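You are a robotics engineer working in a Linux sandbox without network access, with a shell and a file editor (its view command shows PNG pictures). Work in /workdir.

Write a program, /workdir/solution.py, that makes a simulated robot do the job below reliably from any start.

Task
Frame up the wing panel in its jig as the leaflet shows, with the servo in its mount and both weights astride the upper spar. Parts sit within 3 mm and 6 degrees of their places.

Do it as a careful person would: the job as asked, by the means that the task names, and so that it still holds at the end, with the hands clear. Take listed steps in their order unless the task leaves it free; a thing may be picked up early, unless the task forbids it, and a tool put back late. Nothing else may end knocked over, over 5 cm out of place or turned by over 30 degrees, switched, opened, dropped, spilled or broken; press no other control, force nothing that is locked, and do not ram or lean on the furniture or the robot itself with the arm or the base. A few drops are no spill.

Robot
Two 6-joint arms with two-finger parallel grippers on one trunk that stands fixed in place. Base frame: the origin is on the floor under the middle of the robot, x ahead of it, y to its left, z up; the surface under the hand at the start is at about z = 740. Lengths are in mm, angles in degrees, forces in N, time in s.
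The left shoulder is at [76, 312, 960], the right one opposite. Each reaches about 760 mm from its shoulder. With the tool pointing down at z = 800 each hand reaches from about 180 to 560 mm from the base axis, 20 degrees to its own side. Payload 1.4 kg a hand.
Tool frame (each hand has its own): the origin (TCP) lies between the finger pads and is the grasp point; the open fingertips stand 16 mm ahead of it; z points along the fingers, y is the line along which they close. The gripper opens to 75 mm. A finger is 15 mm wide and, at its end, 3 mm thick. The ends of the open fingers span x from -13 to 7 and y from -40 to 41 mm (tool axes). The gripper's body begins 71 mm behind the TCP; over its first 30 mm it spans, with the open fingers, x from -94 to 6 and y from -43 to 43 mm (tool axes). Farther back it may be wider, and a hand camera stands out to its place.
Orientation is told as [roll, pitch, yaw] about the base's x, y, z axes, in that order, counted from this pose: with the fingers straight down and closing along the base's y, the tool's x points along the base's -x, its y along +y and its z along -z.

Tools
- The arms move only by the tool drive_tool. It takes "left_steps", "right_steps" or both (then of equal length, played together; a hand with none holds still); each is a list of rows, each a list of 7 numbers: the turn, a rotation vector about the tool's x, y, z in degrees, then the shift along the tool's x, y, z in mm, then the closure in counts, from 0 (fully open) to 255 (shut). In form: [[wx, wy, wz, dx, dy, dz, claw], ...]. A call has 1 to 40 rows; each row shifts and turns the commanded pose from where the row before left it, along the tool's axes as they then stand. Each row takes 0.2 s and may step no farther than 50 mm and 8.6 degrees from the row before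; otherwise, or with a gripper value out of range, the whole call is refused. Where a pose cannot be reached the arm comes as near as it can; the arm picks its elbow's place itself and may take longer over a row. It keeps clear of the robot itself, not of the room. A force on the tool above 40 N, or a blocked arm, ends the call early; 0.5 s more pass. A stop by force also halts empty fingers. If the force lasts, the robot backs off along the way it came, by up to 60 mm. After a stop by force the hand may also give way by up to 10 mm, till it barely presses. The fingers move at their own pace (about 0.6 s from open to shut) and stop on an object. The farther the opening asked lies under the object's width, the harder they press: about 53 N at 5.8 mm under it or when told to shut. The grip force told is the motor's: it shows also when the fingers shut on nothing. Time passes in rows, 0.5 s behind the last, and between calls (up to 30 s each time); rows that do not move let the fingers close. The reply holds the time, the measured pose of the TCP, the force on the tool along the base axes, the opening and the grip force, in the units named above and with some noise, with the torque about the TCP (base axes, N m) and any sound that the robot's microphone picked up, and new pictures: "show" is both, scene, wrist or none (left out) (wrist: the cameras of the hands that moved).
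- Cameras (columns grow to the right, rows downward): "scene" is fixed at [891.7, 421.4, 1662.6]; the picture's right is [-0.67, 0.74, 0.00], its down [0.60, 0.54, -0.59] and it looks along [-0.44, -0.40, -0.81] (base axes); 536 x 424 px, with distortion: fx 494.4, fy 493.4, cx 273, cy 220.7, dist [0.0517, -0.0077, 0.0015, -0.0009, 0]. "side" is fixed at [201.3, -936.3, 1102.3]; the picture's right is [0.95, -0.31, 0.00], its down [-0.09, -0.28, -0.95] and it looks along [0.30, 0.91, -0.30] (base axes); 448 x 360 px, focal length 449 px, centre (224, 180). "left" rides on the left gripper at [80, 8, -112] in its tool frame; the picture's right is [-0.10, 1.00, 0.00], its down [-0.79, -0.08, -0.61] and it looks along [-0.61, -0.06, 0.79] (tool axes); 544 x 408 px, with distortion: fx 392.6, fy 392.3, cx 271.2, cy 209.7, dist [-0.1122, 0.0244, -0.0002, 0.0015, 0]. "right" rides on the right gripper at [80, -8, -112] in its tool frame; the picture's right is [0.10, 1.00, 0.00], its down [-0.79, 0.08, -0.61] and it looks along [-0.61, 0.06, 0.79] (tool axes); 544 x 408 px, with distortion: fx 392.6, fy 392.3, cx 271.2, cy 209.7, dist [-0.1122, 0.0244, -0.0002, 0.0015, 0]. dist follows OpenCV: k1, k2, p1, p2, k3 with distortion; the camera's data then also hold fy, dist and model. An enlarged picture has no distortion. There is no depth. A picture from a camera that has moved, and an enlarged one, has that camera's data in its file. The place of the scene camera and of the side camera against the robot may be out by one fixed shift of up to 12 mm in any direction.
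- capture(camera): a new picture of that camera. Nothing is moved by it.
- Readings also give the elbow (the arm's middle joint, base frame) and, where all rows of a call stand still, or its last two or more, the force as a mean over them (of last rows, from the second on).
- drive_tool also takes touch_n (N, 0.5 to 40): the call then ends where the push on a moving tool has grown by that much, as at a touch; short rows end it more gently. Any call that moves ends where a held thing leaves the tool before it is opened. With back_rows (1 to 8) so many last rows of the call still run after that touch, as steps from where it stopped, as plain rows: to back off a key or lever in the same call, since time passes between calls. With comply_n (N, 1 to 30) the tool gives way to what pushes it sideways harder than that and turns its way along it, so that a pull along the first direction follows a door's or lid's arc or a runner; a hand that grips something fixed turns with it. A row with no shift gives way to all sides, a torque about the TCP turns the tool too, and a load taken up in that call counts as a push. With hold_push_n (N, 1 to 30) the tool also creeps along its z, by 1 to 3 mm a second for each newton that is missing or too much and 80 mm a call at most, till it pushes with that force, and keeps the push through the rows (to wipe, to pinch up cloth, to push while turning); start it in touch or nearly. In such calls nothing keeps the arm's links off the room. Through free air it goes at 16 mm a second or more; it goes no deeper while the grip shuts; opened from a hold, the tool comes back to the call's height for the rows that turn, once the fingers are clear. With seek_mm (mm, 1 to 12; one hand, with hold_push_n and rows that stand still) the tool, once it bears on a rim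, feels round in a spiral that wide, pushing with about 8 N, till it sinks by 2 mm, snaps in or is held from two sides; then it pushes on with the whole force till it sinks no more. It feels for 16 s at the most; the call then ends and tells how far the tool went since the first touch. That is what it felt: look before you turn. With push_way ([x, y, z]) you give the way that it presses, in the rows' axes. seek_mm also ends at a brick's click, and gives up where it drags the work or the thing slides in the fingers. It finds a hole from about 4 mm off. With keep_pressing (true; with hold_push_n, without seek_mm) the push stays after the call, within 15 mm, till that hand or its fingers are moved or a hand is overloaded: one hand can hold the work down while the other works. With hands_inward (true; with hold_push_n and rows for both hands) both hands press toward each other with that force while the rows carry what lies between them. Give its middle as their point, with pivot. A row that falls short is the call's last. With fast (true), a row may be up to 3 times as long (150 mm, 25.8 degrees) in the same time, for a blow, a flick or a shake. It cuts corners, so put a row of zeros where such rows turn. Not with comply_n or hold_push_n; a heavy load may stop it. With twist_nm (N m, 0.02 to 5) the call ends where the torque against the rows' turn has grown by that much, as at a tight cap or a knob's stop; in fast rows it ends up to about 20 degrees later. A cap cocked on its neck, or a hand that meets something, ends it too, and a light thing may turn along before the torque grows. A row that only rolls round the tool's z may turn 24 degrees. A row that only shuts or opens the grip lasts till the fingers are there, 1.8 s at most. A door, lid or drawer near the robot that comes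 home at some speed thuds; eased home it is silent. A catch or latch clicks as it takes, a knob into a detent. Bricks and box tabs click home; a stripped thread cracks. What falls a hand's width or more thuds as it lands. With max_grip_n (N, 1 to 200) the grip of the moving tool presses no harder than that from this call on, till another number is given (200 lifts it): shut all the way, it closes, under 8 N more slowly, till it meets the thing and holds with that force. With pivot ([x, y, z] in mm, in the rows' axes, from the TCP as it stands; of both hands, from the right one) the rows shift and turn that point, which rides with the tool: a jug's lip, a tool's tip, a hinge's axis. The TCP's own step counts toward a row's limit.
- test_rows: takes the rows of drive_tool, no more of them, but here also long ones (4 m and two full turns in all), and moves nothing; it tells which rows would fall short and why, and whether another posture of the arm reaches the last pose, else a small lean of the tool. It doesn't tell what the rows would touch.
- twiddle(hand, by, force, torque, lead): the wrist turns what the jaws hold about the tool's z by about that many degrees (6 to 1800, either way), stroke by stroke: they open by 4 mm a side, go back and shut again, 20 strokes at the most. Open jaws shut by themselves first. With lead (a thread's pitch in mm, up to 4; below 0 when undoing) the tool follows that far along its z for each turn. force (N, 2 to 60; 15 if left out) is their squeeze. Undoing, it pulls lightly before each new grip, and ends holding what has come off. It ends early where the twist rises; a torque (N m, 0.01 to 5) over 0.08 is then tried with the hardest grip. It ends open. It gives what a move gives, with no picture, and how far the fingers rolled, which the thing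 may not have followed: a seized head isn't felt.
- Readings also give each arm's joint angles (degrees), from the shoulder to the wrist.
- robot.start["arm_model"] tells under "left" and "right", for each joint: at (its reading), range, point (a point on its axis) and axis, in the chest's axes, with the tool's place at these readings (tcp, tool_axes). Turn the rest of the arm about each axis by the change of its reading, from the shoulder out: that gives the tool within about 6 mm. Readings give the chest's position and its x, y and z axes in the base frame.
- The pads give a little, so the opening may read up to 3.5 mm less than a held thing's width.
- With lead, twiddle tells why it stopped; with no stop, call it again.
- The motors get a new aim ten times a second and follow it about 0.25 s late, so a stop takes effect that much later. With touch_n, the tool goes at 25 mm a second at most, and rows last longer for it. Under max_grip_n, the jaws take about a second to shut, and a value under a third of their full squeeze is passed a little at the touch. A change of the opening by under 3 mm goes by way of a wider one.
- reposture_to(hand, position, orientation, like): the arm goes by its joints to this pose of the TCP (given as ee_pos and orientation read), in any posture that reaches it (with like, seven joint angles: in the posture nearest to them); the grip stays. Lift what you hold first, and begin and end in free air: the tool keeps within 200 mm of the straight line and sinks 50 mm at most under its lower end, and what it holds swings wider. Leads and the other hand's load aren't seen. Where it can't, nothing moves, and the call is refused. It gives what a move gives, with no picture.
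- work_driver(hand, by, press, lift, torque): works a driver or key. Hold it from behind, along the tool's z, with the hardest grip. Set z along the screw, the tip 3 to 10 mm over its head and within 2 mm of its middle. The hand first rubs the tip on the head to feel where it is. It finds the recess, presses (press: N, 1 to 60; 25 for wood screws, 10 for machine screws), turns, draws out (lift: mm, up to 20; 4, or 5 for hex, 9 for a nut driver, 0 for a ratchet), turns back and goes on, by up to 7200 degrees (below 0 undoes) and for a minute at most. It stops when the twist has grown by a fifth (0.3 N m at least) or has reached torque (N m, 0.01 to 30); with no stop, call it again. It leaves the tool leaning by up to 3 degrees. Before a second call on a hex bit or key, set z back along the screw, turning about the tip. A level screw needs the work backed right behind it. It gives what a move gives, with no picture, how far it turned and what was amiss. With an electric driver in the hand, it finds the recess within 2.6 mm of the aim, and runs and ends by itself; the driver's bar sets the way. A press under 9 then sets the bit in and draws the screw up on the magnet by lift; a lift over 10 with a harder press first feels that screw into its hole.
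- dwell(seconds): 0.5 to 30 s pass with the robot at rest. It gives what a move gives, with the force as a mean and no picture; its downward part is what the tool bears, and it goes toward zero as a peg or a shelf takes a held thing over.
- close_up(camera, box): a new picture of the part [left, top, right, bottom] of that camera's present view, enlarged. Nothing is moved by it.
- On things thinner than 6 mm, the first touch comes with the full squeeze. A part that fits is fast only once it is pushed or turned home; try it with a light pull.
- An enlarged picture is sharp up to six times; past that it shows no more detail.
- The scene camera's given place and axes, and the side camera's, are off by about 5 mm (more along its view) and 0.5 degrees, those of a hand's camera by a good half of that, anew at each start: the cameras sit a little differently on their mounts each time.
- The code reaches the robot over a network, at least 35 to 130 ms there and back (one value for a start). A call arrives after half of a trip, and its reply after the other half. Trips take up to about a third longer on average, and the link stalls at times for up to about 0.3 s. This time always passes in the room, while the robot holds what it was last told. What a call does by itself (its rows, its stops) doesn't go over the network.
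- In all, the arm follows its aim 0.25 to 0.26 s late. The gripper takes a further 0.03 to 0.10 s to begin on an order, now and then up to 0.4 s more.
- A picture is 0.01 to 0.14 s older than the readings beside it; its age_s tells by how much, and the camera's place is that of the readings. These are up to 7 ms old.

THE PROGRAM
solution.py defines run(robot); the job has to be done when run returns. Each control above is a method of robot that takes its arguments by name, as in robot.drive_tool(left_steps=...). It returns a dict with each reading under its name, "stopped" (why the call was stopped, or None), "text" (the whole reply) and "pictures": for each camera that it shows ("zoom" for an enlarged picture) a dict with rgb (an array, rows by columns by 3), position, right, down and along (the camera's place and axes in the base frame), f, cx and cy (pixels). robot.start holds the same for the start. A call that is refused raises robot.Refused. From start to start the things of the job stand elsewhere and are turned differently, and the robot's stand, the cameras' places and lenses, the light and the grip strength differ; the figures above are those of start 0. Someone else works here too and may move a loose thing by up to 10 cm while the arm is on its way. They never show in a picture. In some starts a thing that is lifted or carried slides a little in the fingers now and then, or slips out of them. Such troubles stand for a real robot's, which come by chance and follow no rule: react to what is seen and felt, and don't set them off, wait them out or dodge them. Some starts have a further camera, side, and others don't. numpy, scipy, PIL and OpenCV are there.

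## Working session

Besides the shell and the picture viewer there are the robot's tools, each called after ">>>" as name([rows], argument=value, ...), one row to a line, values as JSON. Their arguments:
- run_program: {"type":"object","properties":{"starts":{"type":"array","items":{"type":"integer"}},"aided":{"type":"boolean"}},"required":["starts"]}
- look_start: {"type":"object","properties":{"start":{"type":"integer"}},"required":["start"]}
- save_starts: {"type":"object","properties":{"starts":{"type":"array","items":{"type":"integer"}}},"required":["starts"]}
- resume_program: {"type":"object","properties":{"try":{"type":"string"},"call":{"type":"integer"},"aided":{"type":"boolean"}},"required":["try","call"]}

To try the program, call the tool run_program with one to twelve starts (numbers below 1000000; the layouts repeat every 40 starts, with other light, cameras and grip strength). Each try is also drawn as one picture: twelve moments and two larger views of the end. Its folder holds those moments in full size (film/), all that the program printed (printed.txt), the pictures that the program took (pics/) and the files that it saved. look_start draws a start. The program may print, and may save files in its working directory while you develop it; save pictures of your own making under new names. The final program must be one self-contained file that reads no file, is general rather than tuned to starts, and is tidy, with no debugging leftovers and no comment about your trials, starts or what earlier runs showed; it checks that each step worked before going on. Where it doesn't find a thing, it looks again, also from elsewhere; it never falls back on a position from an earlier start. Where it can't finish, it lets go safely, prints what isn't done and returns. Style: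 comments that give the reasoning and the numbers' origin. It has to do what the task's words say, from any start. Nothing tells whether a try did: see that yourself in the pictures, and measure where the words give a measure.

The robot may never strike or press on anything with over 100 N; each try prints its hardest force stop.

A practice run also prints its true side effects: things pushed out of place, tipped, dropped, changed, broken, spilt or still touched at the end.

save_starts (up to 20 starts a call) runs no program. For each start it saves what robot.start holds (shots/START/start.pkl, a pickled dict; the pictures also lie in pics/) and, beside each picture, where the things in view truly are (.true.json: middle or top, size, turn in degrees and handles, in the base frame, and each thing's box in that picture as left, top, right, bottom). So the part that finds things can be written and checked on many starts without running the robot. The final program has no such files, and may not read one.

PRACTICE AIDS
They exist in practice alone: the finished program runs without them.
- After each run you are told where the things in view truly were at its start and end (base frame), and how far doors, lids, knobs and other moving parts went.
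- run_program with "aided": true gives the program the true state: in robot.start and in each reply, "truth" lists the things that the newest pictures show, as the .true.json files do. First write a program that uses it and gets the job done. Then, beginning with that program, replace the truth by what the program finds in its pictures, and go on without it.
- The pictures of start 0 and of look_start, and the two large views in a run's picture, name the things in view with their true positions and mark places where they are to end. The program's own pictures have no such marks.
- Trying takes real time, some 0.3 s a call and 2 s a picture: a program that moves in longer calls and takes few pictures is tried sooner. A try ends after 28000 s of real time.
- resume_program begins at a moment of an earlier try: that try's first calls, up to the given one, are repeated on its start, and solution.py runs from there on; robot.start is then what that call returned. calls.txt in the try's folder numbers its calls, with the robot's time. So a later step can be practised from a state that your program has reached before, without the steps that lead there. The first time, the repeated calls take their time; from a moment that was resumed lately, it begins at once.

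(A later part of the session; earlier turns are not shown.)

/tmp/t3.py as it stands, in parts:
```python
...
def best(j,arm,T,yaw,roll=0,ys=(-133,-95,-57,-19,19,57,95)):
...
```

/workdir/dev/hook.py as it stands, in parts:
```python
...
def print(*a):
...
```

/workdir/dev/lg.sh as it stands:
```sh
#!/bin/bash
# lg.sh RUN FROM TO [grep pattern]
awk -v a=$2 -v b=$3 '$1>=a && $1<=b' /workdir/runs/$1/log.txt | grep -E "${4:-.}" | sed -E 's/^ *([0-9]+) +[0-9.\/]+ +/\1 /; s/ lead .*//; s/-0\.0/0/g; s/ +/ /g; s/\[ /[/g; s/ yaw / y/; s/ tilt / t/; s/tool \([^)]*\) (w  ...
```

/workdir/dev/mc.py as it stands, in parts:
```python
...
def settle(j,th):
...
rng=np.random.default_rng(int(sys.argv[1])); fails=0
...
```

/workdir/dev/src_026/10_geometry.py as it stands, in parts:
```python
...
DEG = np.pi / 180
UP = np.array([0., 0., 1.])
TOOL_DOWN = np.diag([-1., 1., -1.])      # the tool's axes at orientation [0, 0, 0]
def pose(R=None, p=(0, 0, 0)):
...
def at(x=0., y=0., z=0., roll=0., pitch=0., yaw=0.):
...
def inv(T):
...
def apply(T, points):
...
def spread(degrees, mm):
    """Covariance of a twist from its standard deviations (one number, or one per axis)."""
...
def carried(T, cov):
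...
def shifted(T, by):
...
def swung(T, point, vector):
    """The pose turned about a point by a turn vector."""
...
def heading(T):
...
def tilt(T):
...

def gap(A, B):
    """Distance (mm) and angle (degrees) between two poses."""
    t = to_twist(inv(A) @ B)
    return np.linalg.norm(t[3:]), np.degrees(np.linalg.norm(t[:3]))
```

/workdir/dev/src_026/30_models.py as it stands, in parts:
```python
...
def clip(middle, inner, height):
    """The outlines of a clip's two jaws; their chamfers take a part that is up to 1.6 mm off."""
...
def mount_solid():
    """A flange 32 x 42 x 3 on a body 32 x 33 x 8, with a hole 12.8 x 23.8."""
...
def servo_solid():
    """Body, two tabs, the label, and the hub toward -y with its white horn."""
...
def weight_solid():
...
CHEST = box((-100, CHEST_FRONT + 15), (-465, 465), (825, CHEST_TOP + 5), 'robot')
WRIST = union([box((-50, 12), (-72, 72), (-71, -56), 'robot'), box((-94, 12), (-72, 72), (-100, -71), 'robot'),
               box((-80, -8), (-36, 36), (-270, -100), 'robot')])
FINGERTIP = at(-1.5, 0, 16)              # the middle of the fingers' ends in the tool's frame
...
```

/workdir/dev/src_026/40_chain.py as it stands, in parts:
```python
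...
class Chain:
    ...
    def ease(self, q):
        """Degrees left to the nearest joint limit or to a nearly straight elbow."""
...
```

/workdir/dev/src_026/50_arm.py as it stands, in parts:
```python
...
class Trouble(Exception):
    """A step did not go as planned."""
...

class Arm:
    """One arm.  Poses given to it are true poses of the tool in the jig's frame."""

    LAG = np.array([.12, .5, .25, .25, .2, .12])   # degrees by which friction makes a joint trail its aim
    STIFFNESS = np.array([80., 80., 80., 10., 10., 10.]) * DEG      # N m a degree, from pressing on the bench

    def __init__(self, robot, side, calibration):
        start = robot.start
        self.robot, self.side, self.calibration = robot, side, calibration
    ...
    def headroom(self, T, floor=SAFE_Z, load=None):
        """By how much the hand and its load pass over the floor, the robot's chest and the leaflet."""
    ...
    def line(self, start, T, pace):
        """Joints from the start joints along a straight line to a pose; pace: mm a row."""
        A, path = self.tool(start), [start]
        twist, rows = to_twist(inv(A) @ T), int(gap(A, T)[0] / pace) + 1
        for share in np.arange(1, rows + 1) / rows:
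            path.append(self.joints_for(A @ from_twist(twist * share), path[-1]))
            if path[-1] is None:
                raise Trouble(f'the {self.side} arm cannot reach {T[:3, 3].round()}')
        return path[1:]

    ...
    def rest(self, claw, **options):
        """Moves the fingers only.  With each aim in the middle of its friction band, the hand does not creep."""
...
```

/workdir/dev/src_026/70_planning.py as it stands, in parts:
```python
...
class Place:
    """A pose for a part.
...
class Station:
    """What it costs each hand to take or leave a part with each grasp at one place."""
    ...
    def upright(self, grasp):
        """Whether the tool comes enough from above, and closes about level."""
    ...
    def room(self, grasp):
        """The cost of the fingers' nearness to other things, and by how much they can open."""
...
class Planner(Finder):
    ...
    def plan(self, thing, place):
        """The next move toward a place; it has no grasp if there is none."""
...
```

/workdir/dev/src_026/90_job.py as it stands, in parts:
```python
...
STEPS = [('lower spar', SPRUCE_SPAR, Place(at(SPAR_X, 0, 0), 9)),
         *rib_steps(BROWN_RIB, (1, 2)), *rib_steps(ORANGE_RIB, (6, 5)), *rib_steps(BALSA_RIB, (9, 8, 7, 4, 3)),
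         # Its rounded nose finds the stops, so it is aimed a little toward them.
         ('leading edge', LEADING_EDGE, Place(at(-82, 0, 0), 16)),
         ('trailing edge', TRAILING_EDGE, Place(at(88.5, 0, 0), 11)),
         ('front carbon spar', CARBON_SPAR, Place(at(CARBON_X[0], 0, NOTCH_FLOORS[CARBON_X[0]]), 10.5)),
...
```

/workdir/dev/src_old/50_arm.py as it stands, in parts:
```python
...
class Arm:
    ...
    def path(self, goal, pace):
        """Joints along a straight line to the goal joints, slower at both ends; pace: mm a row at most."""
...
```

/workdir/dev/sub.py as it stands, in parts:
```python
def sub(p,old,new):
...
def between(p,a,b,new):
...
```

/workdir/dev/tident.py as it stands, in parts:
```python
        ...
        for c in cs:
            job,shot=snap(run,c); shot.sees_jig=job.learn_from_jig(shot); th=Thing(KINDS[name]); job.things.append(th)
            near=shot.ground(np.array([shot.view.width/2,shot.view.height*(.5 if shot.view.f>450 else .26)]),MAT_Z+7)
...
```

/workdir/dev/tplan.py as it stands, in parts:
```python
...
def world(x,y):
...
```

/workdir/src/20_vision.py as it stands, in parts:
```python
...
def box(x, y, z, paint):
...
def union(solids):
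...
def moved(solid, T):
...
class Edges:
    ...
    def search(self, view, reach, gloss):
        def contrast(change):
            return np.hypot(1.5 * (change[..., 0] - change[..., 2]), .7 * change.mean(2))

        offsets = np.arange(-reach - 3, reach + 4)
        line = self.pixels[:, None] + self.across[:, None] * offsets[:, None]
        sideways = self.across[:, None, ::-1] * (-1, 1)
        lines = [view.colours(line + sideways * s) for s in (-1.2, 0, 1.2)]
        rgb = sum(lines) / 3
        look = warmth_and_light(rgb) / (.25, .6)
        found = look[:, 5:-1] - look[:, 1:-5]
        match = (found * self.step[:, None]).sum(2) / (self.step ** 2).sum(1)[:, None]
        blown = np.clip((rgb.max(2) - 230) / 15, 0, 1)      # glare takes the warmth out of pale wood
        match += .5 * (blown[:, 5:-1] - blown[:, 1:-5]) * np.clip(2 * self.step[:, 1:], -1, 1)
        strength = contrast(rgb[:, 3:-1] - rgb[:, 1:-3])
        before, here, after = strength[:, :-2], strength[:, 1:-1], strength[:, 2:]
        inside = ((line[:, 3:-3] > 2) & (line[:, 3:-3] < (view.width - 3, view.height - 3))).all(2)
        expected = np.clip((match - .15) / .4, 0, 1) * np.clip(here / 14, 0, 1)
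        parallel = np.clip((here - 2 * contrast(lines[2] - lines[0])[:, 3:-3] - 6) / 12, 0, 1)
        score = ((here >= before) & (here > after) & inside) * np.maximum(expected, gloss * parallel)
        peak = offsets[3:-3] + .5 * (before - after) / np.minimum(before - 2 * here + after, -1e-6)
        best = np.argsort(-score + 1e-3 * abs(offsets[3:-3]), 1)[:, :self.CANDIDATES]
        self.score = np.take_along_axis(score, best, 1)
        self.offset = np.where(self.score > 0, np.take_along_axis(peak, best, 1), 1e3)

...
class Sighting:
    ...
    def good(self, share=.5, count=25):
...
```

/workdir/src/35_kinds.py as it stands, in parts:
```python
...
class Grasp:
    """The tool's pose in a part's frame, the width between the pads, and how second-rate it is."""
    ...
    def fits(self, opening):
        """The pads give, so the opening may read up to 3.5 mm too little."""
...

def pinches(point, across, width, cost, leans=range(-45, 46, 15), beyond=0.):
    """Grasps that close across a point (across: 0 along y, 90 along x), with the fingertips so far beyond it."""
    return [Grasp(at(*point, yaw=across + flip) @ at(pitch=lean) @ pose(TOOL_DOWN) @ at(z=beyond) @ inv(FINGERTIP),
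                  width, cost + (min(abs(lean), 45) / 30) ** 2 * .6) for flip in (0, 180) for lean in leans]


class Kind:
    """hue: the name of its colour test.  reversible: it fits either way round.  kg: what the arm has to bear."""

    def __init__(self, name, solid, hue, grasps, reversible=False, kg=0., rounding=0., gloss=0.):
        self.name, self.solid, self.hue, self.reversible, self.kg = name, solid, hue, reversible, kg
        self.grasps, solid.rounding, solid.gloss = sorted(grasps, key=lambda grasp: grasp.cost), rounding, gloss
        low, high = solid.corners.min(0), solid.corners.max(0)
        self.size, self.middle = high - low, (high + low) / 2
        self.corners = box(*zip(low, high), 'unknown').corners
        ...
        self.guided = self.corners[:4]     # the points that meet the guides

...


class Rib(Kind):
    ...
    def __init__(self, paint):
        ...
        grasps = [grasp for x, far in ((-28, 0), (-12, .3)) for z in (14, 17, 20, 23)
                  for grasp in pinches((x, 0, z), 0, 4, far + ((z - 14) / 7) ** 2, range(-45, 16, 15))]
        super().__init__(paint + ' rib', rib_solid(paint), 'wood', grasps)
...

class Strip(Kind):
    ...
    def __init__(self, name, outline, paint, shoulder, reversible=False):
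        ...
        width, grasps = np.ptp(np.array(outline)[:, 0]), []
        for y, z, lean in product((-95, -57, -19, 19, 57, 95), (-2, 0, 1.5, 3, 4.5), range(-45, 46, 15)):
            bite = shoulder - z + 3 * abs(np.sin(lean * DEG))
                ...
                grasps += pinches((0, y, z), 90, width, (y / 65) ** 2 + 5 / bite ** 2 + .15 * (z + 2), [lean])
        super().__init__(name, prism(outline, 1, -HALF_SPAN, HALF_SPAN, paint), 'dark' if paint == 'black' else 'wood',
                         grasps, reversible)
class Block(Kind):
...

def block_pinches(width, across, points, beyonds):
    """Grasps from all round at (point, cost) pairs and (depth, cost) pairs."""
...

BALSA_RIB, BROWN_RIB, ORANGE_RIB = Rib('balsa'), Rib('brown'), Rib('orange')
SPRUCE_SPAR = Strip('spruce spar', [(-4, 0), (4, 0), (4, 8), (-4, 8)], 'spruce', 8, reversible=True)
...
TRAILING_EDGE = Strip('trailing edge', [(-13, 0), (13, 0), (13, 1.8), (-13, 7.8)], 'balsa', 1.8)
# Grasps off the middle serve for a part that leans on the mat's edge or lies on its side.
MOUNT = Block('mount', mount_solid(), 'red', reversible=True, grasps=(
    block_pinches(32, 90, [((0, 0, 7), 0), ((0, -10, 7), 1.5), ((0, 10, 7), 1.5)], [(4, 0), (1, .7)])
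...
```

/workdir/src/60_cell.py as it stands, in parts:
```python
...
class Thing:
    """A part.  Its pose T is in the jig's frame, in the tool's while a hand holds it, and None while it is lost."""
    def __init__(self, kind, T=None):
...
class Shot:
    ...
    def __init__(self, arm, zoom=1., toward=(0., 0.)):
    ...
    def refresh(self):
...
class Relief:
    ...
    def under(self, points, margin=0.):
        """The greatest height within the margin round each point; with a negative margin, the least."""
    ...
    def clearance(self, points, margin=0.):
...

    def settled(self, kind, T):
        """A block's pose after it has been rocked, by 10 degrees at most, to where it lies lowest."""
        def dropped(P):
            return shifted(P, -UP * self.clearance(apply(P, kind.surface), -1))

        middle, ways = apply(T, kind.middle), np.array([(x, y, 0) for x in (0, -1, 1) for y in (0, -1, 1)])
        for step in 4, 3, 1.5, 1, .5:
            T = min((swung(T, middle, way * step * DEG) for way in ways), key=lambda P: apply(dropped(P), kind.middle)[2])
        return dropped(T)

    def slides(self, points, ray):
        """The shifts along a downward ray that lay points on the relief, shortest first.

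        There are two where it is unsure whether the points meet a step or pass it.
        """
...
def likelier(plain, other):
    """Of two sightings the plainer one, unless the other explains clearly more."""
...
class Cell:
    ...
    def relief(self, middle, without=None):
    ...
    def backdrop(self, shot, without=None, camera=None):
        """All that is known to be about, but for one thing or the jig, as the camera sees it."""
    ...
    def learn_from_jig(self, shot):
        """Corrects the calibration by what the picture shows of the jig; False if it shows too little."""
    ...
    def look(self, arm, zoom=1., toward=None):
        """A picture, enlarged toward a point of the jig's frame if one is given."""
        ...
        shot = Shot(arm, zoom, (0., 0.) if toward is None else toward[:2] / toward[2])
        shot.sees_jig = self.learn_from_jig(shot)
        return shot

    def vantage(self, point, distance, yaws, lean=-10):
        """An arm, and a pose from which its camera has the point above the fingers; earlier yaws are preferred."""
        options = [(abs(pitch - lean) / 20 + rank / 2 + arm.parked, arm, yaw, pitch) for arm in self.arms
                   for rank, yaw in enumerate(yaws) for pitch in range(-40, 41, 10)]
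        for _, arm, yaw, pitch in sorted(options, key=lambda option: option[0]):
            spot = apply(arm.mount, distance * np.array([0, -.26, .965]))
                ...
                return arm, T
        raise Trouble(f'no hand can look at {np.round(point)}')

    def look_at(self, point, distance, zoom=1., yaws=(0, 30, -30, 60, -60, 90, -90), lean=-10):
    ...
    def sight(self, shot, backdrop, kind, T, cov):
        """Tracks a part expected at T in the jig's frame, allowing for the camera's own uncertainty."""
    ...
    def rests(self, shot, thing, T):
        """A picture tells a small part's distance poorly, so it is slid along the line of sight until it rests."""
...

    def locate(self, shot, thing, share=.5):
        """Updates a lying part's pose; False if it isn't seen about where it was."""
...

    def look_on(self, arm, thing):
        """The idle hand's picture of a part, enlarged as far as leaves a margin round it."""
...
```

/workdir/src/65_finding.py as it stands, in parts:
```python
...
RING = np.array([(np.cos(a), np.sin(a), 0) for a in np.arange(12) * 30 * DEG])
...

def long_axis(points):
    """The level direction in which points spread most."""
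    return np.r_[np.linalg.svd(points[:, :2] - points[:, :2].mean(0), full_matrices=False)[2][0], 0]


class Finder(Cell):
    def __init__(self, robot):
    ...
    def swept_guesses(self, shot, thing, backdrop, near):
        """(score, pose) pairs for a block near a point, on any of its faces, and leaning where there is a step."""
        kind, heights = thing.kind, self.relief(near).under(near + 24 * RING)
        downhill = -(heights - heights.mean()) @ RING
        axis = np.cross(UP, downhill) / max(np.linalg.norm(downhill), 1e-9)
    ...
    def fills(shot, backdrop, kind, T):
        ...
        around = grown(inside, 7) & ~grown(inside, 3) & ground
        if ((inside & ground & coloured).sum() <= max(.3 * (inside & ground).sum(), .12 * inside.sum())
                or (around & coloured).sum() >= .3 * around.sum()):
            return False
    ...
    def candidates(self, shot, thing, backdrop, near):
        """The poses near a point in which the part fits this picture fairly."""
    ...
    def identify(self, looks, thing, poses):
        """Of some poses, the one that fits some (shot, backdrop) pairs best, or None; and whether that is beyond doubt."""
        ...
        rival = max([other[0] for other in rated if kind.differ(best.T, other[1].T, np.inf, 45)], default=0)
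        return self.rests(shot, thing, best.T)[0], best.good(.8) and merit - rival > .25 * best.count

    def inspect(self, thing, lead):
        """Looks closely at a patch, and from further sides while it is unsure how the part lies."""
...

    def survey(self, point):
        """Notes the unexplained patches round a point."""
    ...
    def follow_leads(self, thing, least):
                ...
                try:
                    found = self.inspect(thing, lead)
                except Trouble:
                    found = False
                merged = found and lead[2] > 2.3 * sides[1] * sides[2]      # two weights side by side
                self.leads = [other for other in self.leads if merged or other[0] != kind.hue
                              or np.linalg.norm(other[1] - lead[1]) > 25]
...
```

View /workdir/pics/m.png

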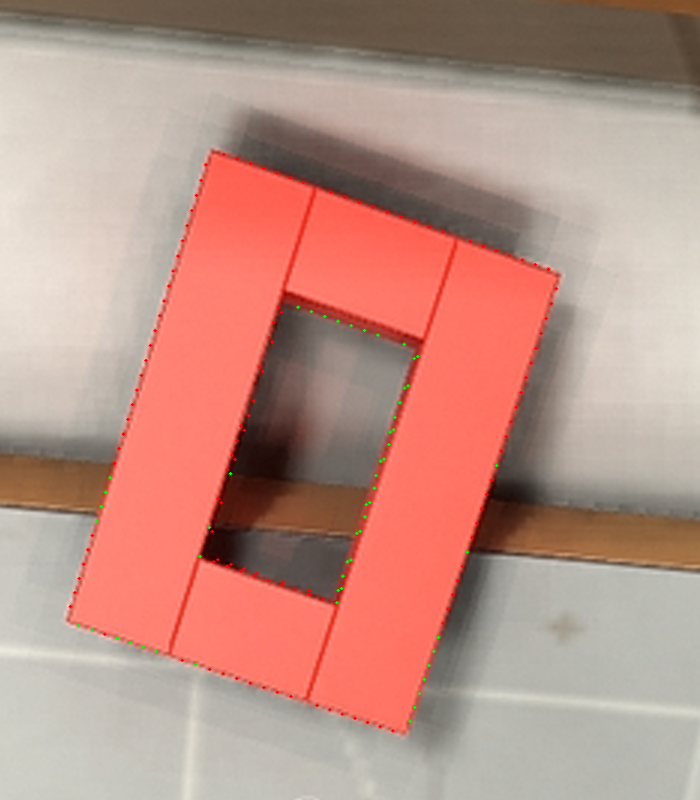

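```bash
cd /workdir; python3 - <<'E'
exec(open('/workdir/dev/sub.py').read())
sub('20_vision.py',"match += .5 * (blown[:, 5:-1] - blown[:, 1:-5]) * np.clip(2 * self.step[:, 1:], -1, 1)","match += .5 * np.maximum((blown[:, 5:-1] - blown[:, 1:-5]) * np.clip(2 * self.step[:, 1:], -1, 1), 0)")
sub('35_kinds.py',"'red', reversible=True, grasps=(","'red', reversible=True, gloss=.45, grasps=(")
sub('65_finding.py','''        kind, heights = thing.kind, self.relief(near).under(near + 24 * RING)
''','''        kind, rings = thing.kind, self.relief(near).under(near + np.multiply.outer((18, 28, 40), RING))
        heights = rings[np.argmax(np.ptp(rings, axis=1) > 6)]
''')
sub('65_finding.py','''        if ((inside & ground & coloured).sum() <= max(.3 * (inside & ground).sum(), .12 * inside.sum())
''','''        if isinstance(kind, Block):        # its shape tells enough, and gloss and shadows hide its hue
            return (inside & ground & coloured).sum() > .12 * inside.sum() and (around & coloured).sum() < .6 * around.sum()
        if ((inside & ground & coloured).sum() <= max(.3 * (inside & ground).sum(), .12 * inside.sum())
''')
sub('60_cell.py','''        shot.sees_jig = self.learn_from_jig(shot)
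        return shot
''','''        shot.sees_jig = self.learn_from_jig(shot)
        if not shot.sees_jig and zoom > 1 and self.look(arm).sees_jig:      # the whole view may show it
            shot.sees_jig = True
            shot.refresh()
        if not shot.sees_jig:              # away from the postures it has learnt, the calibration is 2 to 4 mm out
            shot.cov = shot.cov + spread(.5, 1.5)
        return shot
''')
between('65_finding.py','    def inspect(self','    def survey(','''    def look_into(self, kind, point, slope, T, side):
        """A close look at a patch with its long axis at some heading, or at the part if its pose T is roughly known."""
        if not isinstance(kind, Strip):
            yaws = (0, 30, -30, 60, -60, 90, -90) if side == 0 else np.array([75, 100, 50, -75, -100]) * (-1) ** side
            return self.look_at(point, 220, 2.2 if isinstance(kind, Block) else 1.3, yaws, (-10, -10, -10, 25)[side])
        if side in (1, 2) and T is not None:       # which way round a strip lies shows best in its end
            end = (-1) ** side
            yaw = (heading(T) - 90 * end + 180) % 360 - 180
            return self.look_at(apply(T, (0, 150 * end, 4)), 200, 2.2, yaw + np.array([0, 20, -20, 40, -40]), -20)
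        yaws = slope % 180 - 90 + np.array([0, 180, -180, 20, -20] if side % 2 == 0 else [180, -180, 30, -30])
        return self.look_at(point, 300, 1, yaws, -10 if side < 2 else -35)

    def inspect(self, thing, lead):
        """Looks closely at a patch, and from further sides while it is unsure how the part lies."""
        _, point, _, slope = lead
        looks, poses, T = [], [], None
        for side in range(4):
            try:
                shot = self.look_into(thing.kind, point, slope, T, side)
            except Unreachable:
                continue
            looks.append((shot, self.backdrop(shot)))
            poses += self.candidates(shot, thing, looks[-1][1], point)
            T, sure = self.identify(looks, thing, poses)
            if T is not None:
                aimed, point = point, apply(T, thing.kind.middle)
                if sure and np.linalg.norm((point - aimed)[:2]) < 40:
                    break
            elif len(looks) > 1 and not poses:
                break
        thing.T = T
        return T is not None

''')
sub('65_finding.py','''                try:
                    found = self.inspect(thing, lead)
                except Trouble:
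                    found = False
''','''                found = self.inspect(thing, lead)
''')
sub('50_arm.py','''class Arm:''','''class Unreachable(Trouble):
    """A pose is out of reach; nothing has moved."""


class Arm:''')
s=open('/workdir/src/50_arm.py').read().replace("raise Trouble(f'the {self.side} arm cannot reach","raise Unreachable(f'the {self.side} arm cannot reach"); open('/workdir/src/50_arm.py','w').write(s)
sub('60_cell.py',"raise Trouble(f'no hand can look at","raise Unreachable(f'no hand can look at")
E
sed -i 's/job,shot=snap(run,c); shot.sees_jig=job.learn_from_jig(shot); th=Thing(KINDS\[name\])/job,shot=snap(run,c); shot.sees_jig=job.learn_from_jig(shot); shot.cov=shot.cov+spread(.5,1.5)*(not shot.sees_jig); th=Thing(KINDS[name])/' dev/tident.py
python3 dev/tident.py 026_start41:677:wei  026_start50:465:ser 026_start51:377:mou 026_start42:600:ser 2>/dev/null;  time python3 dev/tident.py $(ls runs | grep ^026_) 2>/dev/null | cut -c1-150
```

```text
41 [677] weight  (-214.5 51.9 -18.9|-0.5 -22.9 17.0) sure 10 1.00 139 2.1s 
50 [465] servo  (-190.4 -77.9 -13.8|-1.3 -0.4 -151.3) sure 8 0.84 172 2.9s 
51 [377] mount  (-207.0 9.1 -17.2|-25.2 -6.9 78.4) unsure 8 0.99 186 2.6s 
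42 [600] servo  (-206.5 -100.9 -19.3|-25.3 -79.9 19.3) sure 8 0.83 104 2.8s 
40 [360] mount SAME (-200.9 -179.3 -15.1|-24.8 15.8 121.3) unsure 9 0.99 170 2.7s 
40 [362] servo SAME (-169.5 -46.6 -13.9|-0.2 0.3 -45.7) sure 9 0.93 219 3.0s 
40 [367] weight SAME (27.8 492.4 -25.5|-0.4 -1.2 78.2) sure 8 0.99 141 1.6s 
40 [369] weight SAME (-212.7 104.0 -17.7|-12.4 18.4 138.8) sure 10 1.00 99 2.0s 
41 [277] leading edge DIFF (72.0 -497.9 -21.6|1.5 -4.5 102.0) unsure 2 0.71 124 0.6s  0.72 0.66 144 (73.6 -504.1 -25.8|0.0 -3.3 -76.4) 
41 [279] leading edge SAME (73.0 -504.6 -24.4|0.6 1.2 102.9) unsure 6 0.65 156 1.5s 
41 [300] leading edge DIFF (72.9 -498.4 -21.7|1.5 -4.8 102.0) unsure 2 0.79 140 0.5s  0.18 0.65 140 (73.4 -504.8 -25.9|-0.0 -3.3 -76.5) 
41 [302] leading edge DIFF (66.4 -499.6 -23.7|0.7 -7.2 102.6) unsure 2 0.72 135 0.7s  0.10 0.62 152 (71.3 -503.3 -25.5|0.1 -2.1 -76.6) 
41 [323] leading edge DIFF (73.2 -499.7 -22.8|1.1 -4.5 102.3) unsure 2 0.73 133 0.6s  0.27 0.66 146 (73.9 -504.4 -25.3|-0.2 -3.2 -76.7) 
41 [325] leading edge SAME (75.2 -504.7 -25.2|0.3 -1.8 103.0) sure 2 0.94 253 0.7s 
41 [465] mount SAME (-136.3 343.6 -13.9|-0.3 0.5 158.1) sure 9 1.00 235 2.3s 
41 [473] servo SAME (-184.7 189.6 -14.0|-0.4 0.1 -110.9) sure 10 0.82 149 3.2s 
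41 [478] weight SAME (-89.3 248.0 -14.1|0.2 0.1 43.5) sure 8 0.98 162 1.5s 
41 [493] weight DIFF (-213.7 51.5 -18.8|-0.4 -23.4 17.5) sure 10 1.00 137 2.0s  0.25 0.85 121 (-214.7 37.7 -6.7|-90.7 -23.3 17.5) 
42 [372] mount SAME (-176.4 94.3 -14.0|-0.1 -0.3 52.2) sure 10 0.98 233 3.2s 
42 [473] servo SAME (-203.5 -101.8 -19.8|69.6 -89.0 -73.7) unsure 11 0.80 102 4.3s 
42 [478] weight SAME (-72.0 284.0 -14.0|-0.4 0.2 76.4) sure 10 0.98 154 2.4s 
42 [480] weight SAME (-188.6 269.7 -13.8|0.2 0.7 27.0) sure 10 0.98 159 2.7s 
42 [602] servo SAME (-203.9 -101.6 -20.0|66.4 -88.9 -70.7) unsure 9 0.78 100 3.8s 
42 [698] servo SAME (-203.8 -101.9 -19.9|53.8 -89.1 -58.1) unsure 8 0.79 101 3.7s 
42 [802] servo SAME (-203.9 -101.7 -20.0|63.7 -89.0 -67.9) sure 10 0.81 103 4.4s 
43 [278] leading edge SAME (-41.0 -505.0 -24.1|-0.6 -3.2 -102.9) unsure 1 0.78 180 0.9s 
43 [415] mount SAME (-190.6 -30.1 -14.0|-0.1 0.4 147.9) sure 8 0.91 221 3.8s 
43 [519] servo SAME (-218.1 -211.6 -26.1|0.3 0.2 162.2) sure 6 0.81 145 3.2s 
43 [523] weight SAME (-185.2 321.9 -14.0|0.2 0.5 61.2) sure 8 0.96 165 2.4s 
43 [525] weight SAME (-218.5 196.5 -20.0|0.3 19.6 173.0) sure 10 1.00 126 2.5s 
44 [420] mount SAME (-202.3 19.3 -15.4|-13.3 26.8 152.2) sure 9 0.97 188 3.8s 
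44 [435] servo SAME (-218.6 -143.5 -26.0|0.2 -0.1 44.9) sure 9 0.88 195 3.9s 
44 [439] weight SAME (-111.8 272.3 -14.0|-0.2 0.3 113.0) sure 8 0.99 164 2.0s 
44 [441] weight SAME (-198.2 338.6 -13.7|0.2 0.8 63.5) sure 5 0.93 154 1.6s 
44 [552] weight SAME (-169.7 -61.2 -14.1|-0.0 0.1 1.2) sure 9 1.00 138 2.2s 
45 [270] leading edge SAME (1.8 -536.3 -24.2|0.6 -1.8 82.2) sure 2 0.99 266 0.9s 
45 [321] leading edge SAME (58.3 -516.3 -25.2|0.3 -1.7 82.8) sure 2 0.82 209 0.6s 
45 [323] leading edge SAME (57.1 -516.8 -25.9|0.0 -2.5 83.2) unsure 2 1.00 180 0.6s 
45 [371] leading edge SAME (57.5 -515.3 -25.5|-0.1 -3.9 83.3) sure 2 1.00 203 0.6s 
45 [391] leading edge SAME (56.4 -515.9 -23.4|1.0 -1.5 81.9) sure 2 0.82 233 0.6s 
45 [393] leading edge SAME (57.8 -515.0 -25.8|0.0 -2.8 83.1) sure 2 1.00 184 0.6s 
45 [399] leading edge SAME (57.9 -515.2 -24.5|0.6 0.7 82.4) sure 2 0.81 178 0.6s 
45 [540] mount SAME (-197.9 105.1 -14.1|-0.4 -0.6 24.3) sure 9 1.00 236 3.0s 
45 [548] servo SAME (-165.4 -154.1 -14.0|-0.6 -0.4 -105.0) sure 10 0.94 177 3.3s 
45 [552] weight SAME (-89.5 320.0 -13.8|0.6 -0.3 151.6) sure 9 0.98 166 1.7s 
45 [554] weight SAME (-182.2 370.0 -14.1|-0.3 -0.0 123.6) sure 6 0.97 171 1.7s 
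46 [296] leading edge DIFF (-13.1 -493.5 -19.1|2.6 -0.4 -84.2) sure 1 0.95 195 0.7s  1.93 0.96 192 (-11.6 -495.3 -21.9|1.6 -0.7 -84.8) 
46 [424] mount SAME (-157.9 -163.8 -14.0|-0.1 -0.2 42.4) sure 7 0.91 224 2.7s 
46 [434] servo SAME (-221.3 33.4 -26.1|-0.4 0.2 -46.6) sure 10 0.85 195 3.8s 
46 [439] weight SAME (18.6 508.3 -26.0|0.5 -0.3 158.6) sure 10 0.99 151 2.0s 
46 [441] weight SAME (-166.8 215.4 -14.0|-0.1 -0.3 22.5) sure 8 0.98 158 2.3s 
46 [560] weight SAME (-166.1 31.5 -14.0|-0.0 0.2 0.4) sure 9 1.00 141 2.4s 
47 [410] mount SAME (-171.9 -153.7 -14.0|-0.2 -0.1 98.0) sure 9 1.00 205 3.7s 
47 [419] servo SAME (-160.6 73.8 -14.1|0.3 -0.1 118.5) sure 9 0.93 170 4.1s 
47 [421] weight SAME (-154.1 340.3 -14.0|0.3 0.1 142.3) sure 7 0.99 160 2.0s 
47 [423] weight SAME (-93.6 440.0 -8.1|-0.0 30.3 95.0) sure 8 0.99 136 2.5s 
48 [343] mount SAME (-95.1 318.1 -13.9|-0.2 0.7 146.1) sure 7 0.95 232 3.1s 
48 [356] servo SAME (-163.3 -181.0 -13.9|0.7 0.1 59.7) sure 10 0.92 206 4.4s 
48 [358] weight SAME (-83.0 217.0 -14.0|-0.0 0.2 67.3) sure 10 0.96 163 2.4s 
48 [363] weight SAME (-130.9 411.6 -14.0|-0.2 -0.2 127.5) sure 9 0.99 166 2.5s 
49 [383] mount SAME (-104.8 385.4 -13.9|-0.4 0.1 148.9) sure 8 0.98 250 3.4s 
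49 [387] servo SAME (-220.5 -118.9 -26.0|-0.1 0.4 -4.2) sure 10 0.91 181 3.6s 
49 [389] weight SAME (-151.0 170.2 -13.9|-0.4 0.2 113.5) sure 10 0.98 174 1.8s 
49 [391] weight SAME (-147.7 46.5 -14.0|0.6 -0.1 140.3) sure 5 0.99 171 1.7s 
50 [426] mount SAME (-204.6 300.0 -16.9|2.1 -33.2 -4.3) sure 10 1.00 163 3.1s 
51 [379] mount SAME (-207.3 8.9 -17.4|-24.9 -5.9 78.1) sure 9 0.99 164 3.9s 
51 [381] servo SAME (-94.4 232.7 -14.0|0.6 0.2 162.1) sure 7 0.87 151 2.3s 
51 [386] weight SAME (-75.8 424.3 -14.0|0.4 -0.2 35.2) sure 5 0.99 164 1.8s 
51 [388] weight SAME (-227.6 142.2 -13.1|-88.8 0.1 64.2) sure 9 0.96 153 2.6s 
51 [465] weight SAME (-223.3 137.2 -12.9|-88.9 1.0 64.2) unsure 10 0.90 149 2.6s 
51 [474] weight SAME (-223.4 137.2 -12.9|-89.1 0.9 64.3) unsure 10 0.90 148 2.6s 
51 [482] weight SAME (-223.9 144.7 -12.8|-88.9 0.5 64.5) sure 9 0.98 173 2.8s 
51 [499] weight SAME (-227.4 141.4 -13.0|-89.0 -0.2 64.3) sure 10 0.93 157 2.7s 
51 [516] weight SAME (-227.6 141.1 -13.1|-88.7 0.0 64.2) sure 10 0.93 145 2.5s 
51 [533] weight SAME (-227.7 140.6 -12.9|-88.7 0.4 64.2) sure 10 0.92 154 2.7s 
51 [550] weight SAME (-227.6 140.1 -12.8|-88.6 0.7 64.1) sure 10 0.95 151 2.9s 
51 [567] weight SAME (-227.1 140.0 -13.2|-89.2 0.2 64.3) sure 9 0.97 152 2.6s 
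51 [584] weight SAME (-227.0 140.0 -13.1|-89.1 0.1 64.3) sure 10 0.96 154 2.7s 
51 [601] weight SAME (-226.7 139.7 -13.1|-89.1 0.3 64.3) sure 10 0.98 156 2.5s 
51 [618] weight SAME (-226.7 140.1 -13.1|-88.9 0.2 64.3) sure 10 0.94 155 3.1s 
51 [635] weight SAME (-226.7 139.2 -13.1|-89.0 0.3 64.3) sure 10 0.97 154 2.7s 
real	3m5.500s
user	3m32.103s
sys	0m7.974s
```

```bash
cd /workdir; (python3 dev/tident.py 026_start50 none=1 n=60 2>/dev/null | cut -c1-110 > /tmp/a.txt; cp pics/m.png pics/m1.png) & python3 dev/tident.py 026_start42 none=1 n=50 2>/dev/null | cut -c1-110 > /tmp/b.txt; wait; cat /tmp/a.txt /tmp/b.txt | grep -v 'servo  None' ; cat /tmp/a.txt /tmp/b.txt | grep 'servo  None' | awk '{print $7, $8}' | sort -n | tail -5; dev/lg.sh 026_start45 265 410 'identify|PLAN|PRINT' | cut -c1-170
```

```text
50 [463] servo  (-190.4 -78.1 -14.0|0.0 0.3 -150.9) sure 10 0.89 121 5.0s  0.00 0.59 53 None 
50 [465] servo  (-190.4 -77.9 -13.8|-1.3 -0.4 -151.3) sure 8 0.84 172 4.6s  0.00 0.42 63 None 
50 [489] servo  (-190.0 -78.1 -14.1|0.4 0.4 -150.6) sure 10 0.94 130 4.6s  0.00 0.63 50 None 
50 [491] servo  (-190.9 -78.3 -13.9|-0.8 -0.1 -150.9) sure 8 0.82 181 4.6s  0.00 0.36 27 None 
42 [391] servo  (-206.0 -100.2 -19.5|15.9 -78.3 -20.0) unsure 6 0.74 65 3.7s  0.00 0.55 59 None 
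42 [393] servo  (-203.7 -102.6 -19.8|57.4 -88.5 -61.6) unsure 8 0.75 107 4.0s  0.00 0.36 48 None 
42 [471] servo  (-205.9 -101.3 -19.3|-25.5 -80.3 19.6) sure 7 0.83 105 3.6s  0.00 0.38 40 None 
42 [544] servo  (-205.9 -99.9 -19.7|20.2 -81.5 -23.6) unsure 5 0.75 91 3.8s  0.00 0.54 56 None 
42 [546] servo  (-204.5 -101.6 -19.7|49.4 -87.7 -53.7) unsure 7 0.72 99 4.1s  0.00 0.27 34 None 
42 [600] servo  (-206.5 -100.9 -19.3|-25.3 -79.9 19.3) sure 8 0.83 104 4.4s  0.00 0.58 50 None 
42 [629] servo  (-206.0 -100.0 -19.8|15.8 -79.8 -19.4) unsure 5 0.78 97 3.9s  0.00 0.57 64 None 
42 [631] servo  (-204.1 -101.7 -19.9|47.2 -88.0 -51.4) unsure 7 0.74 107 4.2s  0.00 0.44 47 None 
0.48 68
0.50 82
0.52 93
0.53 72
0.59 46
270 identify leading edge margin 0.97 0.99 267 (1.4 -537.0 -25.0|0.4 -1.7 82.5) TRUE [5. -533. -20.] y-7.0 t0 off [3.6 4.2 -1.3]
270 PLAN leading edge right tip [0. 57. 1.5] from (-60.6 -529.3 -8.0|1.7 -14.6 -8.0) to (-14.0 -176.6 44.2|0.0 -15.0 90.0) cost 5.9 final False open 28.0 28.0
272 PRINT the leading edge is not where it was
314 identify leading edge margin 0.00 0.21 9 None 
316 identify leading edge margin 0.00 0.41 9 None 
321 identify leading edge margin 0.58 0.82 210 (57.4 -516.5 -25.6|0.1 -1.9 83.0) TRUE [58. -515. -20.] y-7.0 t0 off [0.6 1.7 -0.7]
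323 identify leading edge margin 1.42 1.00 184 (57.1 -516.8 -25.9|0.0 -2.3 83.2) TRUE [58. -515. -20.] y-7.0 t0 off [0.9 2.1 -0.4]
323 PLAN none leading edge (57.1 -516.8 -25.9|0.0 -2.3 83.2)
323 PRINT no hand can grip the leading edge as it seems to lie
364 identify leading edge margin 0.00 0.12 4 None 
366 identify leading edge margin 0.00 0.41 12 None 
371 identify leading edge margin 1.38 1.00 205 (57.6 -515.5 -25.6|-0.1 -3.5 83.2) TRUE [58. -515. -20.] y-7.0 t0 off [0.5 0.9 -0.7]
371 PLAN none leading edge (57.6 -515.5 -25.6|-0.1 -3.5 83.2)
371 PRINT no hand can grip the leading edge as it seems to lie
391 identify leading edge margin 0.58 0.82 235 (56.2 -517.4 -24.7|0.5 -1.7 82.3) TRUE [58. -515. -20.] y-7.0 t0 off [1.8 2.6 -1.6]
393 identify leading edge margin 1.41 1.00 188 (57.9 -515.0 -25.8|0.0 -2.5 83.1) TRUE [58. -515. -20.] y-7.0 t0 off [0.2 0.3 -0.5]
393 PLAN none leading edge (57.9 -515.0 -25.8|0.0 -2.5 83.1)
393 PRINT no hand can grip the leading edge as it seems to lie
399 identify leading edge margin 0.58 0.77 201 (57.7 -515.6 -25.1|0.3 0.5 82.7) TRUE [58. -515. -20.] y-7.0 t0 off [0.3 0.6 -1.2]
399 PLAN leading edge right tip [0. 57. 3.] from (-7.9 -507.0 -8.6|-0.6 -29.7 -7.0) to (-14.0 -142.3 43.7|0 -30.0 90.0) cost 5.9 final False open 28.0 28.0
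```

```bash
cd /workdir; python3 - <<'E'
exec(open('/workdir/dev/sub.py').read())
between('60_cell.py','    def settled(self','    def slides(','''    def settled(self, kind, T):
        """A part's pose after it has been rocked, by 3 mm at its ends at most, to where it lies lowest."""
        def dropped(P):
            return shifted(P, -UP * self.clearance(apply(P, kind.surface), -1))

        middle, corners = apply(T, kind.middle), apply(T, kind.corners)
        axes = np.array([long_axis(corners), np.cross(UP, long_axis(corners))])
        per_mm = axes / np.maximum(np.ptp(corners @ axes[::-1].T, axis=0) / 2, 18)[:, None]
        for step in 1.2, .9, .5, .25, .15:
            T = min((swung(T, middle, way @ per_mm * step) for way in product((0, -1, 1), repeat=2)),
                    key=lambda P: apply(dropped(P), kind.middle)[2])
        return dropped(T)

''')
sub('65_finding.py','''def long_axis(points):
    """The level direction in which points spread most."""
    return np.r_[np.linalg.svd(points[:, :2] - points[:, :2].mean(0), full_matrices=False)[2][0], 0]


''','')
sub('10_geometry.py','''def gap(A, B):''','''def long_axis(points):
    """The level direction in which points spread most."""
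    return np.r_[np.linalg.svd(points[:, :2] - points[:, :2].mean(0), full_matrices=False)[2][0], 0]


def gap(A, B):''')
between('60_cell.py','    def locate(self','    def look_on(','''    def settle(self, shot, thing, T):
        """The nearest pose in which a part that seems to be at T is at rest.  Ribs stand only in their clips."""
        T = self.rests(shot, thing, T)[0]
        return T if isinstance(thing.kind, Rib) else self.relief(apply(T, thing.kind.middle), thing).settled(thing.kind, T)

    def locate(self, shot, thing, share=.5):
        """Updates a lying part's pose; False if it isn't seen about where it was."""
        kind, backdrop = thing.kind, self.backdrop(shot, thing)
        if isinstance(kind, Block):        # it may have been pushed about, but it cannot hover
            resting = self.relief(thing.middle(), thing).settled(kind, thing.T)
            pushed = carried(inv(resting) @ at(*thing.middle()), spread([4, 4, 6], [3.5, 3.5, 1]))
            sighting = likelier(*(self.sight(shot, backdrop, kind, resting, cov) for cov in (kind.LYING, pushed)))
        else:
            # A rib seen edge-on tells little of its height, so it is taken to stand as it did if that fits.
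            sighting = self.sight(shot, backdrop, kind, thing.T, kind.LYING)
            if not sighting.good(share):
                sighting = likelier(sighting, self.sight(shot, backdrop, kind, thing.T, kind.ASKEW))
        if sighting.good(share):
            thing.T = sighting.T
            if isinstance(kind, Block) and shot.sees_jig:
                rested = self.rests(shot, thing, thing.T)[0]
                thing.T = rested if gap(rested, thing.T)[0] < 5 else thing.T
        return sighting.good(share)

    def locate_at(self, shot, thing, place):
        """Likewise for a part that should be in a place, but may have stayed on its guides."""
        kind, backdrop = thing.kind, self.backdrop(shot, thing)
        sighting = likelier(self.sight(shot, backdrop, kind, place.T, kind.SEATED),
                            self.sight(shot, backdrop, kind, thing.T, kind.ASKEW))
        if sighting.good(.6, 40):
            thing.T = self.settle(shot, thing, sighting.T) if isinstance(kind, Block) and not place.guided else sighting.T
        return sighting.good(.6, 40)

''')
sub('65_finding.py',"return self.rests(shot, thing, best.T)[0], best.good(.8)","return self.settle(shot, thing, best.T), best.good(.8)")
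between('35_kinds.py','        for y, z, lean in product','        super().__init__(name, prism','''        for y, low, lean in product((-95, -57, -19, 19, 57, 95), (-4.5, -2, .1, 1.2, 3), range(-45, 46, 15)):
            z = low + 6.5 * abs(np.sin(lean * DEG))      # low is the height of the fingers' lower corner
            bite = shoulder - (low + z) / 2
            if bite > 1:                   # the fingers go down between two ribs
                grasps += pinches((0, y, z), 90, width, (y / 65) ** 2 + 5 / bite ** 2 + .15 * (z + 2), [lean])
''')
E
cat dev/mc.py; cat > dev/why.py <<'E'
import sys; sys.path.insert(0,'/workdir/dev')
from tplan import *
def why(x,y,kind,T):
    j=world(x,y); j.things=j.things[:15]; th=Thing(kind,T); j.things.append(th); th.T=T=j.relief(T[:3,3],th).settled(kind,T)
    s=Station(j.relief(T[:3,3],th),kind,Place(T,11,False))
    up=[g for g in kind.grasps if s.upright(g)]; room=[g for g in up if s.room(g)[0]<99]
    print(kind.name,(x,y),'upright',len(up),'room',len(room))
    for g in [g for g in room if j.left.headroom(T@g.tool,-np.inf)>=-15 and max(a.ease(T@g.tool) for a in j.arms)>0][:30]:
        tool=T@g.tool; e=Rotation.from_matrix(tool[:3,:3]@TOOL_DOWN).as_euler('xyz',degrees=True)
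        print('   w',g.width,e.round(),'tip',(g.tool@FINGERTIP)[:3,3],'lean %.0f'%(180-tilt(g.tool)),'head %.0f'%j.left.headroom(tool,-np.inf),[ '%.0f'%a.ease(tool) for a in j.arms],s.room(g),['%.1f'%s.ease(a,g) for a in j.arms])
    m=j.plan(th,STEPS[-1][2]); print(m.cost,m.grasp)
why(*eval(sys.argv[1]))
E
python3 dev/why.py "467,-110,WEIGHT,at(-227.6,142.2,-13,-90,0,64.3)"
```

```text
"""mc.py SEED N [side] : planner on random block poses"""
import sys; sys.path.insert(0,'/workdir/dev')
from tplan import *
cv2.setNumThreads(1)
def settle(j,th):
    k=th.kind; m=th.middle(); r=j.relief(m,th); T=th.T
    def low(T): return shifted(T,-UP*r.clearance(apply(T,k.surface),-.5))
    T=low(T)
    for it in range(40):
        m=apply(T,k.middle); c=[low(swung(T,m,np.array([np.cos(a),np.sin(a),0])*2*DEG)) for a in np.arange(8)*45*DEG]
        b=min(c,key=lambda P:apply(P,k.middle)[2])
        if apply(b,k.middle)[2]>m[2]-.02: break
        T=b
    th.T=T
rng=np.random.default_rng(int(sys.argv[1])); fails=0
for n in range(int(sys.argv[2])):
    x,y=rng.choice([417,467,517]),rng.choice([-160,-110,-60,-10]); j=world(x,y); j.things=j.things[:15]
    i=rng.choice([15,16,17]) if len(sys.argv)<4 else 16
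    for name,kind,place in STEPS[:i]:
        c=[t for t in j.things if t.kind is kind and not t.placed]
        if not c: j.things.append(Thing(kind)); c=j.things[-1:]
        c[0].T=place.T; c[0].placed=True
    name,kind,place=STEPS[i]
    px=rng.uniform(max(205-x,-222),-135) if rng.random()<.6 else rng.uniform(max(205-x,-215),max(215-x,-195)); py=rng.uniform(-200,430)
    rest=kind.RESTS[rng.integers(1,3)] if len(sys.argv)>3 else at()
    th=Thing(kind,at(px,py,20,yaw=rng.uniform(-180,180))@rest@at(*-kind.middle)); j.things.append(th); settle(j,th); T0=th.T; o=[]; t0=time.time(); ok=False
    for k in range(6):
        m=j.plan(th,place)
        if m.grasp is None: o.append('FAIL'); break
        ok=m.final=any(gap(m.place.T,w.T)[0]<.1 for w in place.ways(kind)); o.append(describe(m)); th.T=m.place.T if m.place.tipped is None else m.place.tipped
        if ok: break
    if not ok or len(o)>2 or m.cost>12: print('ok ' if ok else 'BAD',(x,y),kind.name,'base x %.0f'%(px+x),'at(%.0f,%.0f,%.1f,%.0f,%.0f,%.0f)'%(*T0[:3,3],*Rotation.from_matrix(T0[:3,:3]).as_euler('xyz',degrees=True)),'tilt %.0f'%tilt(T0),' '.join(o),'%.0fs'%(time.time()-t0),flush=True)
    fails+=not ok
print('fails',fails,'of',sys.argv[2])
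weight (467, -110) upright 40 room 33
   w 36 [  0.  20. -26.] tip [ 0.    2.82 16.03] lean 110 head -7 ['31', '36'] (0.0, 16) ['inf', 'inf']
   w 36 [ -0. -40. 154.] tip [-0.   -2.3  13.07] lean 130 head 666 ['-9', '11'] (0.0, 16) ['inf', '1.0']
   w 36 [  0.  20. -26.] tip [-0.   -2.82 13.97] lean 110 head -2 ['30', '35'] (0.0, 16) ['inf', 'inf']
4.190093434802656 <dv.Grasp object at 0x7f6f01d3ca70>
```

```bash
cd /workdir; python3 - <<'E'
exec(open('/workdir/dev/sub.py').read())
sub('30_models.py','''WRIST = union([box((-50, 12), (-72, 72), (-71, -56), 'robot'), box((-94, 12), (-72, 72), (-100, -71), 'robot'),''','''WRIST = union([box((-50, 12), (-72, 72), (-100, -56), 'robot'), box((-94, -50), (-45, 45), (-100, -71), 'robot'),''')
between('35_kinds.py','def pinches(','class Kind:','''def pinches(point, axis, width, cost, leans=range(-45, 46, 15), beyond=0.):
    """Grasps that close on a point along one of the part's axes, with the fingertips so far beyond it."""
    across = at(*point) @ dict(x=at(yaw=90), y=at(), z=at(roll=90))[axis]
    return [Grasp(across @ at(yaw=flip) @ at(pitch=lean) @ pose(TOOL_DOWN) @ at(z=beyond) @ inv(FINGERTIP),
                  width, cost + (min(abs(lean), 45) / 30) ** 2 * .6) for flip in (0, 180) for lean in leans]


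''')
sub('35_kinds.py',"pinches((x, 0, z), 0, 4,","pinches((x, 0, z), 'y', 4,")
sub('35_kinds.py',"pinches((0, y, z), 90, width","pinches((0, y, z), 'x', width")
between('35_kinds.py','def block_pinches(','BALSA_RIB,','''def block_pinches(width, axis, points, beyonds):
    """Grasps from all round at (point, cost) pairs and (depth, cost) pairs; those in between serve in tight spots."""
    return [grasp for (point, cost), (beyond, more), odd in product(points, beyonds, (0, 1))
            for grasp in pinches(point, axis, width, cost + more + odd, range(5 * odd - 180, 180, 10), beyond)]


''')
between('35_kinds.py','# Grasps off the middle','KIT =','''# Grasps off the middle, and those from top to bottom, serve for a part that leans on the mat's edge or has fallen over.
MOUNT = Block('mount', mount_solid(), 'red', reversible=True, gloss=.45, grasps=(
    block_pinches(32, 'x', [((0, 0, 7), 0), ((0, -10, 7), 1.5), ((0, 10, 7), 1.5)], [(4, 0), (1, .7)])
    + block_pinches(42, 'y', [((0, 0, 9.5), 1), ((-9, 0, 9.5), 2.5), ((9, 0, 9.5), 2.5)], [(4, 0)])))
# In its mount the servo can only be held above its tabs.
SERVO = Block('servo', servo_solid(), 'dark', rounding=.3, gloss=.45, grasps=(
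    [grasp for beyond, cost in ((9, 0), (3, .5), (1.5, 1.5)) for grasp in pinches((0, 0, 20), 'x', 12, cost, beyond=beyond)]
    + block_pinches(12, 'x', [((0, 0, 12), .5)], [(3, 0)])
    + block_pinches(32, 'y', [((0, 0, 16), 1), ((-4, 0, 16), 2), ((4, 0, 16), 2)], [(3.5, 0), (1.5, 3)])
    + block_pinches(26.8, 'z', [((0, -2, 13.4), 3)], [(2, 0)])))
WEIGHT = Block('weight', weight_solid(), 'brass', reversible=True, kg=.19, rounding=.25, gloss=.45, grasps=(
    block_pinches(36, 'x', [((0, 0, 15), 0)], [(3, 0), (-3, 1.5)])
    + block_pinches(26, 'y', [((0, 0, 18), .3), ((-8, 0, 18), 2), ((8, 0, 18), 2)], [(4, 0)])
    + block_pinches(26, 'z', [((-11, 0, 13), 3), ((11, 0, 13), 3)], [(3, 0), (-3, 1.5)])))
''')
s=open('/workdir/dev/mc.py').read()
s=s.replace("i=rng.choice([15,16,17]) if len(sys.argv)<4 else 16","i=rng.choice([15,16,17]) if len(sys.argv)<4 else rng.choice([16,17])")
s=s.replace("rest=kind.RESTS[rng.integers(1,3)] if len(sys.argv)>3 else at()","rest=kind.RESTS[rng.integers(1,3 if kind is SERVO else 5)] if len(sys.argv)>3 else at()\n    if len(sys.argv)>3: px=rng.uniform(-228,-214); py=rng.uniform(-200,400)")
s=s.replace("if not ok or len(o)>2 or m.cost>12","if not ok or len(o)>3 or m.cost>14")
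open('/workdir/dev/mc.py','w').write(s)
E
(timeout 560 python3 dev/mc.py 1 40 side > /tmp/a.txt 2>/dev/null &  timeout 560 python3 dev/mc.py 2 40 side > /tmp/b.txt 2>/dev/null; wait); cat /tmp/a.txt /tmp/b.txt | cut -c1-230
```

```text
BAD (np.int64(517), np.int64(-10)) servo base x 303 at(-224,101,-20.0,-138,-90,0) tilt 90 FAIL 2s
ok  (np.int64(417), np.int64(-160)) weight base x 200 at(-223,-74,-8.3,-81,18,-150) tilt 82 R(-9,2,13.0)p33 y-90 c6.9>-137,-105T R(0,3,16.0)p20 y-90 c2.3>-150,-28 L(0,2,12.7)p23 y45 c3.7>-147,-12T R(0,0,12.0)p0 y90 c0.7 5s
BAD (np.int64(417), np.int64(-60)) servo base x 190 at(-220,307,-20.0,121,90,0) tilt 90 FAIL 2s
BAD (np.int64(417), np.int64(-10)) servo base x 192 at(-213,-40,-20.0,154,90,0) tilt 90 FAIL 1s
BAD (np.int64(417), np.int64(-60)) servo base x 194 at(-227,-147,-20.0,-107,-90,0) tilt 90 FAIL 2s
BAD (np.int64(467), np.int64(-110)) servo base x 250 at(-216,261,-20.0,-93,90,0) tilt 90 FAIL 2s
BAD (np.int64(417), np.int64(-160)) servo base x 195 at(-211,-82,-20.0,-146,90,0) tilt 90 FAIL 2s
BAD (np.int64(417), np.int64(-60)) servo base x 199 at(-221,174,-20.0,76,90,0) tilt 90 FAIL 2s
BAD (np.int64(417), np.int64(-160)) servo base x 201 at(-202,-8,-20.0,172,90,0) tilt 90 FAIL 1s
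ok  (np.int64(417), np.int64(-60)) weight base x 203 at(-218,175,-7.6,82,21,160) tilt 83 L(-9,-2,13.0)p45 y90 c6.5>-137,165 R(-0,-3,15.5)p10 y90 c2.6>-150,-2 R(-0,-2,12.7)p40 y-90 c5.5>-150,-15 L(0,1,12.0)p-10 y-90 c0.9 4s
fails 8 of 40
ok  (np.int64(417), np.int64(-160)) weight base x 198 at(-215,114,-5.3,-97,17,156) tilt 97 R(-9,2,13.0)p33 y-90 c6.7>-137,-105T R(0,3,16.0)p20 y-90 c2.3>-150,-28 L(0,2,12.7)p23 y45 c3.7>-147,-12T R(0,0,12.0)p0 y90 c0.7 5s
BAD (np.int64(417), np.int64(-110)) servo base x 190 at(-217,395,-20.0,41,-90,0) tilt 90 FAIL 2s
BAD (np.int64(417), np.int64(-60)) weight base x 201 at(-204,-137,-2.3,109,10,-108) tilt 109 FAIL 2s
BAD (np.int64(417), np.int64(-60)) servo base x 199 at(-232,-29,-20.0,5,90,0) tilt 90 FAIL 1s
BAD (np.int64(417), np.int64(-10)) servo base x 197 at(-233,396,-19.9,167,-90,0) tilt 90 FAIL 2s
BAD (np.int64(417), np.int64(-110)) servo base x 192 at(-231,231,-20.0,-115,-90,0) tilt 90 FAIL 2s
BAD (np.int64(417), np.int64(-10)) servo base x 196 at(-208,-51,-20.0,-22,-90,0) tilt 90 FAIL 1s
BAD (np.int64(417), np.int64(-160)) servo base x 195 at(-219,79,-20.0,75,-90,0) tilt 90 FAIL 2s
BAD (np.int64(417), np.int64(-110)) servo base x 190 at(-225,91,-20.0,95,90,0) tilt 90 FAIL 2s
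BAD (np.int64(417), np.int64(-160)) servo base x 194 at(-233,229,-20.0,-37,90,0) tilt 90 FAIL 2s
fails 9 of 40
```

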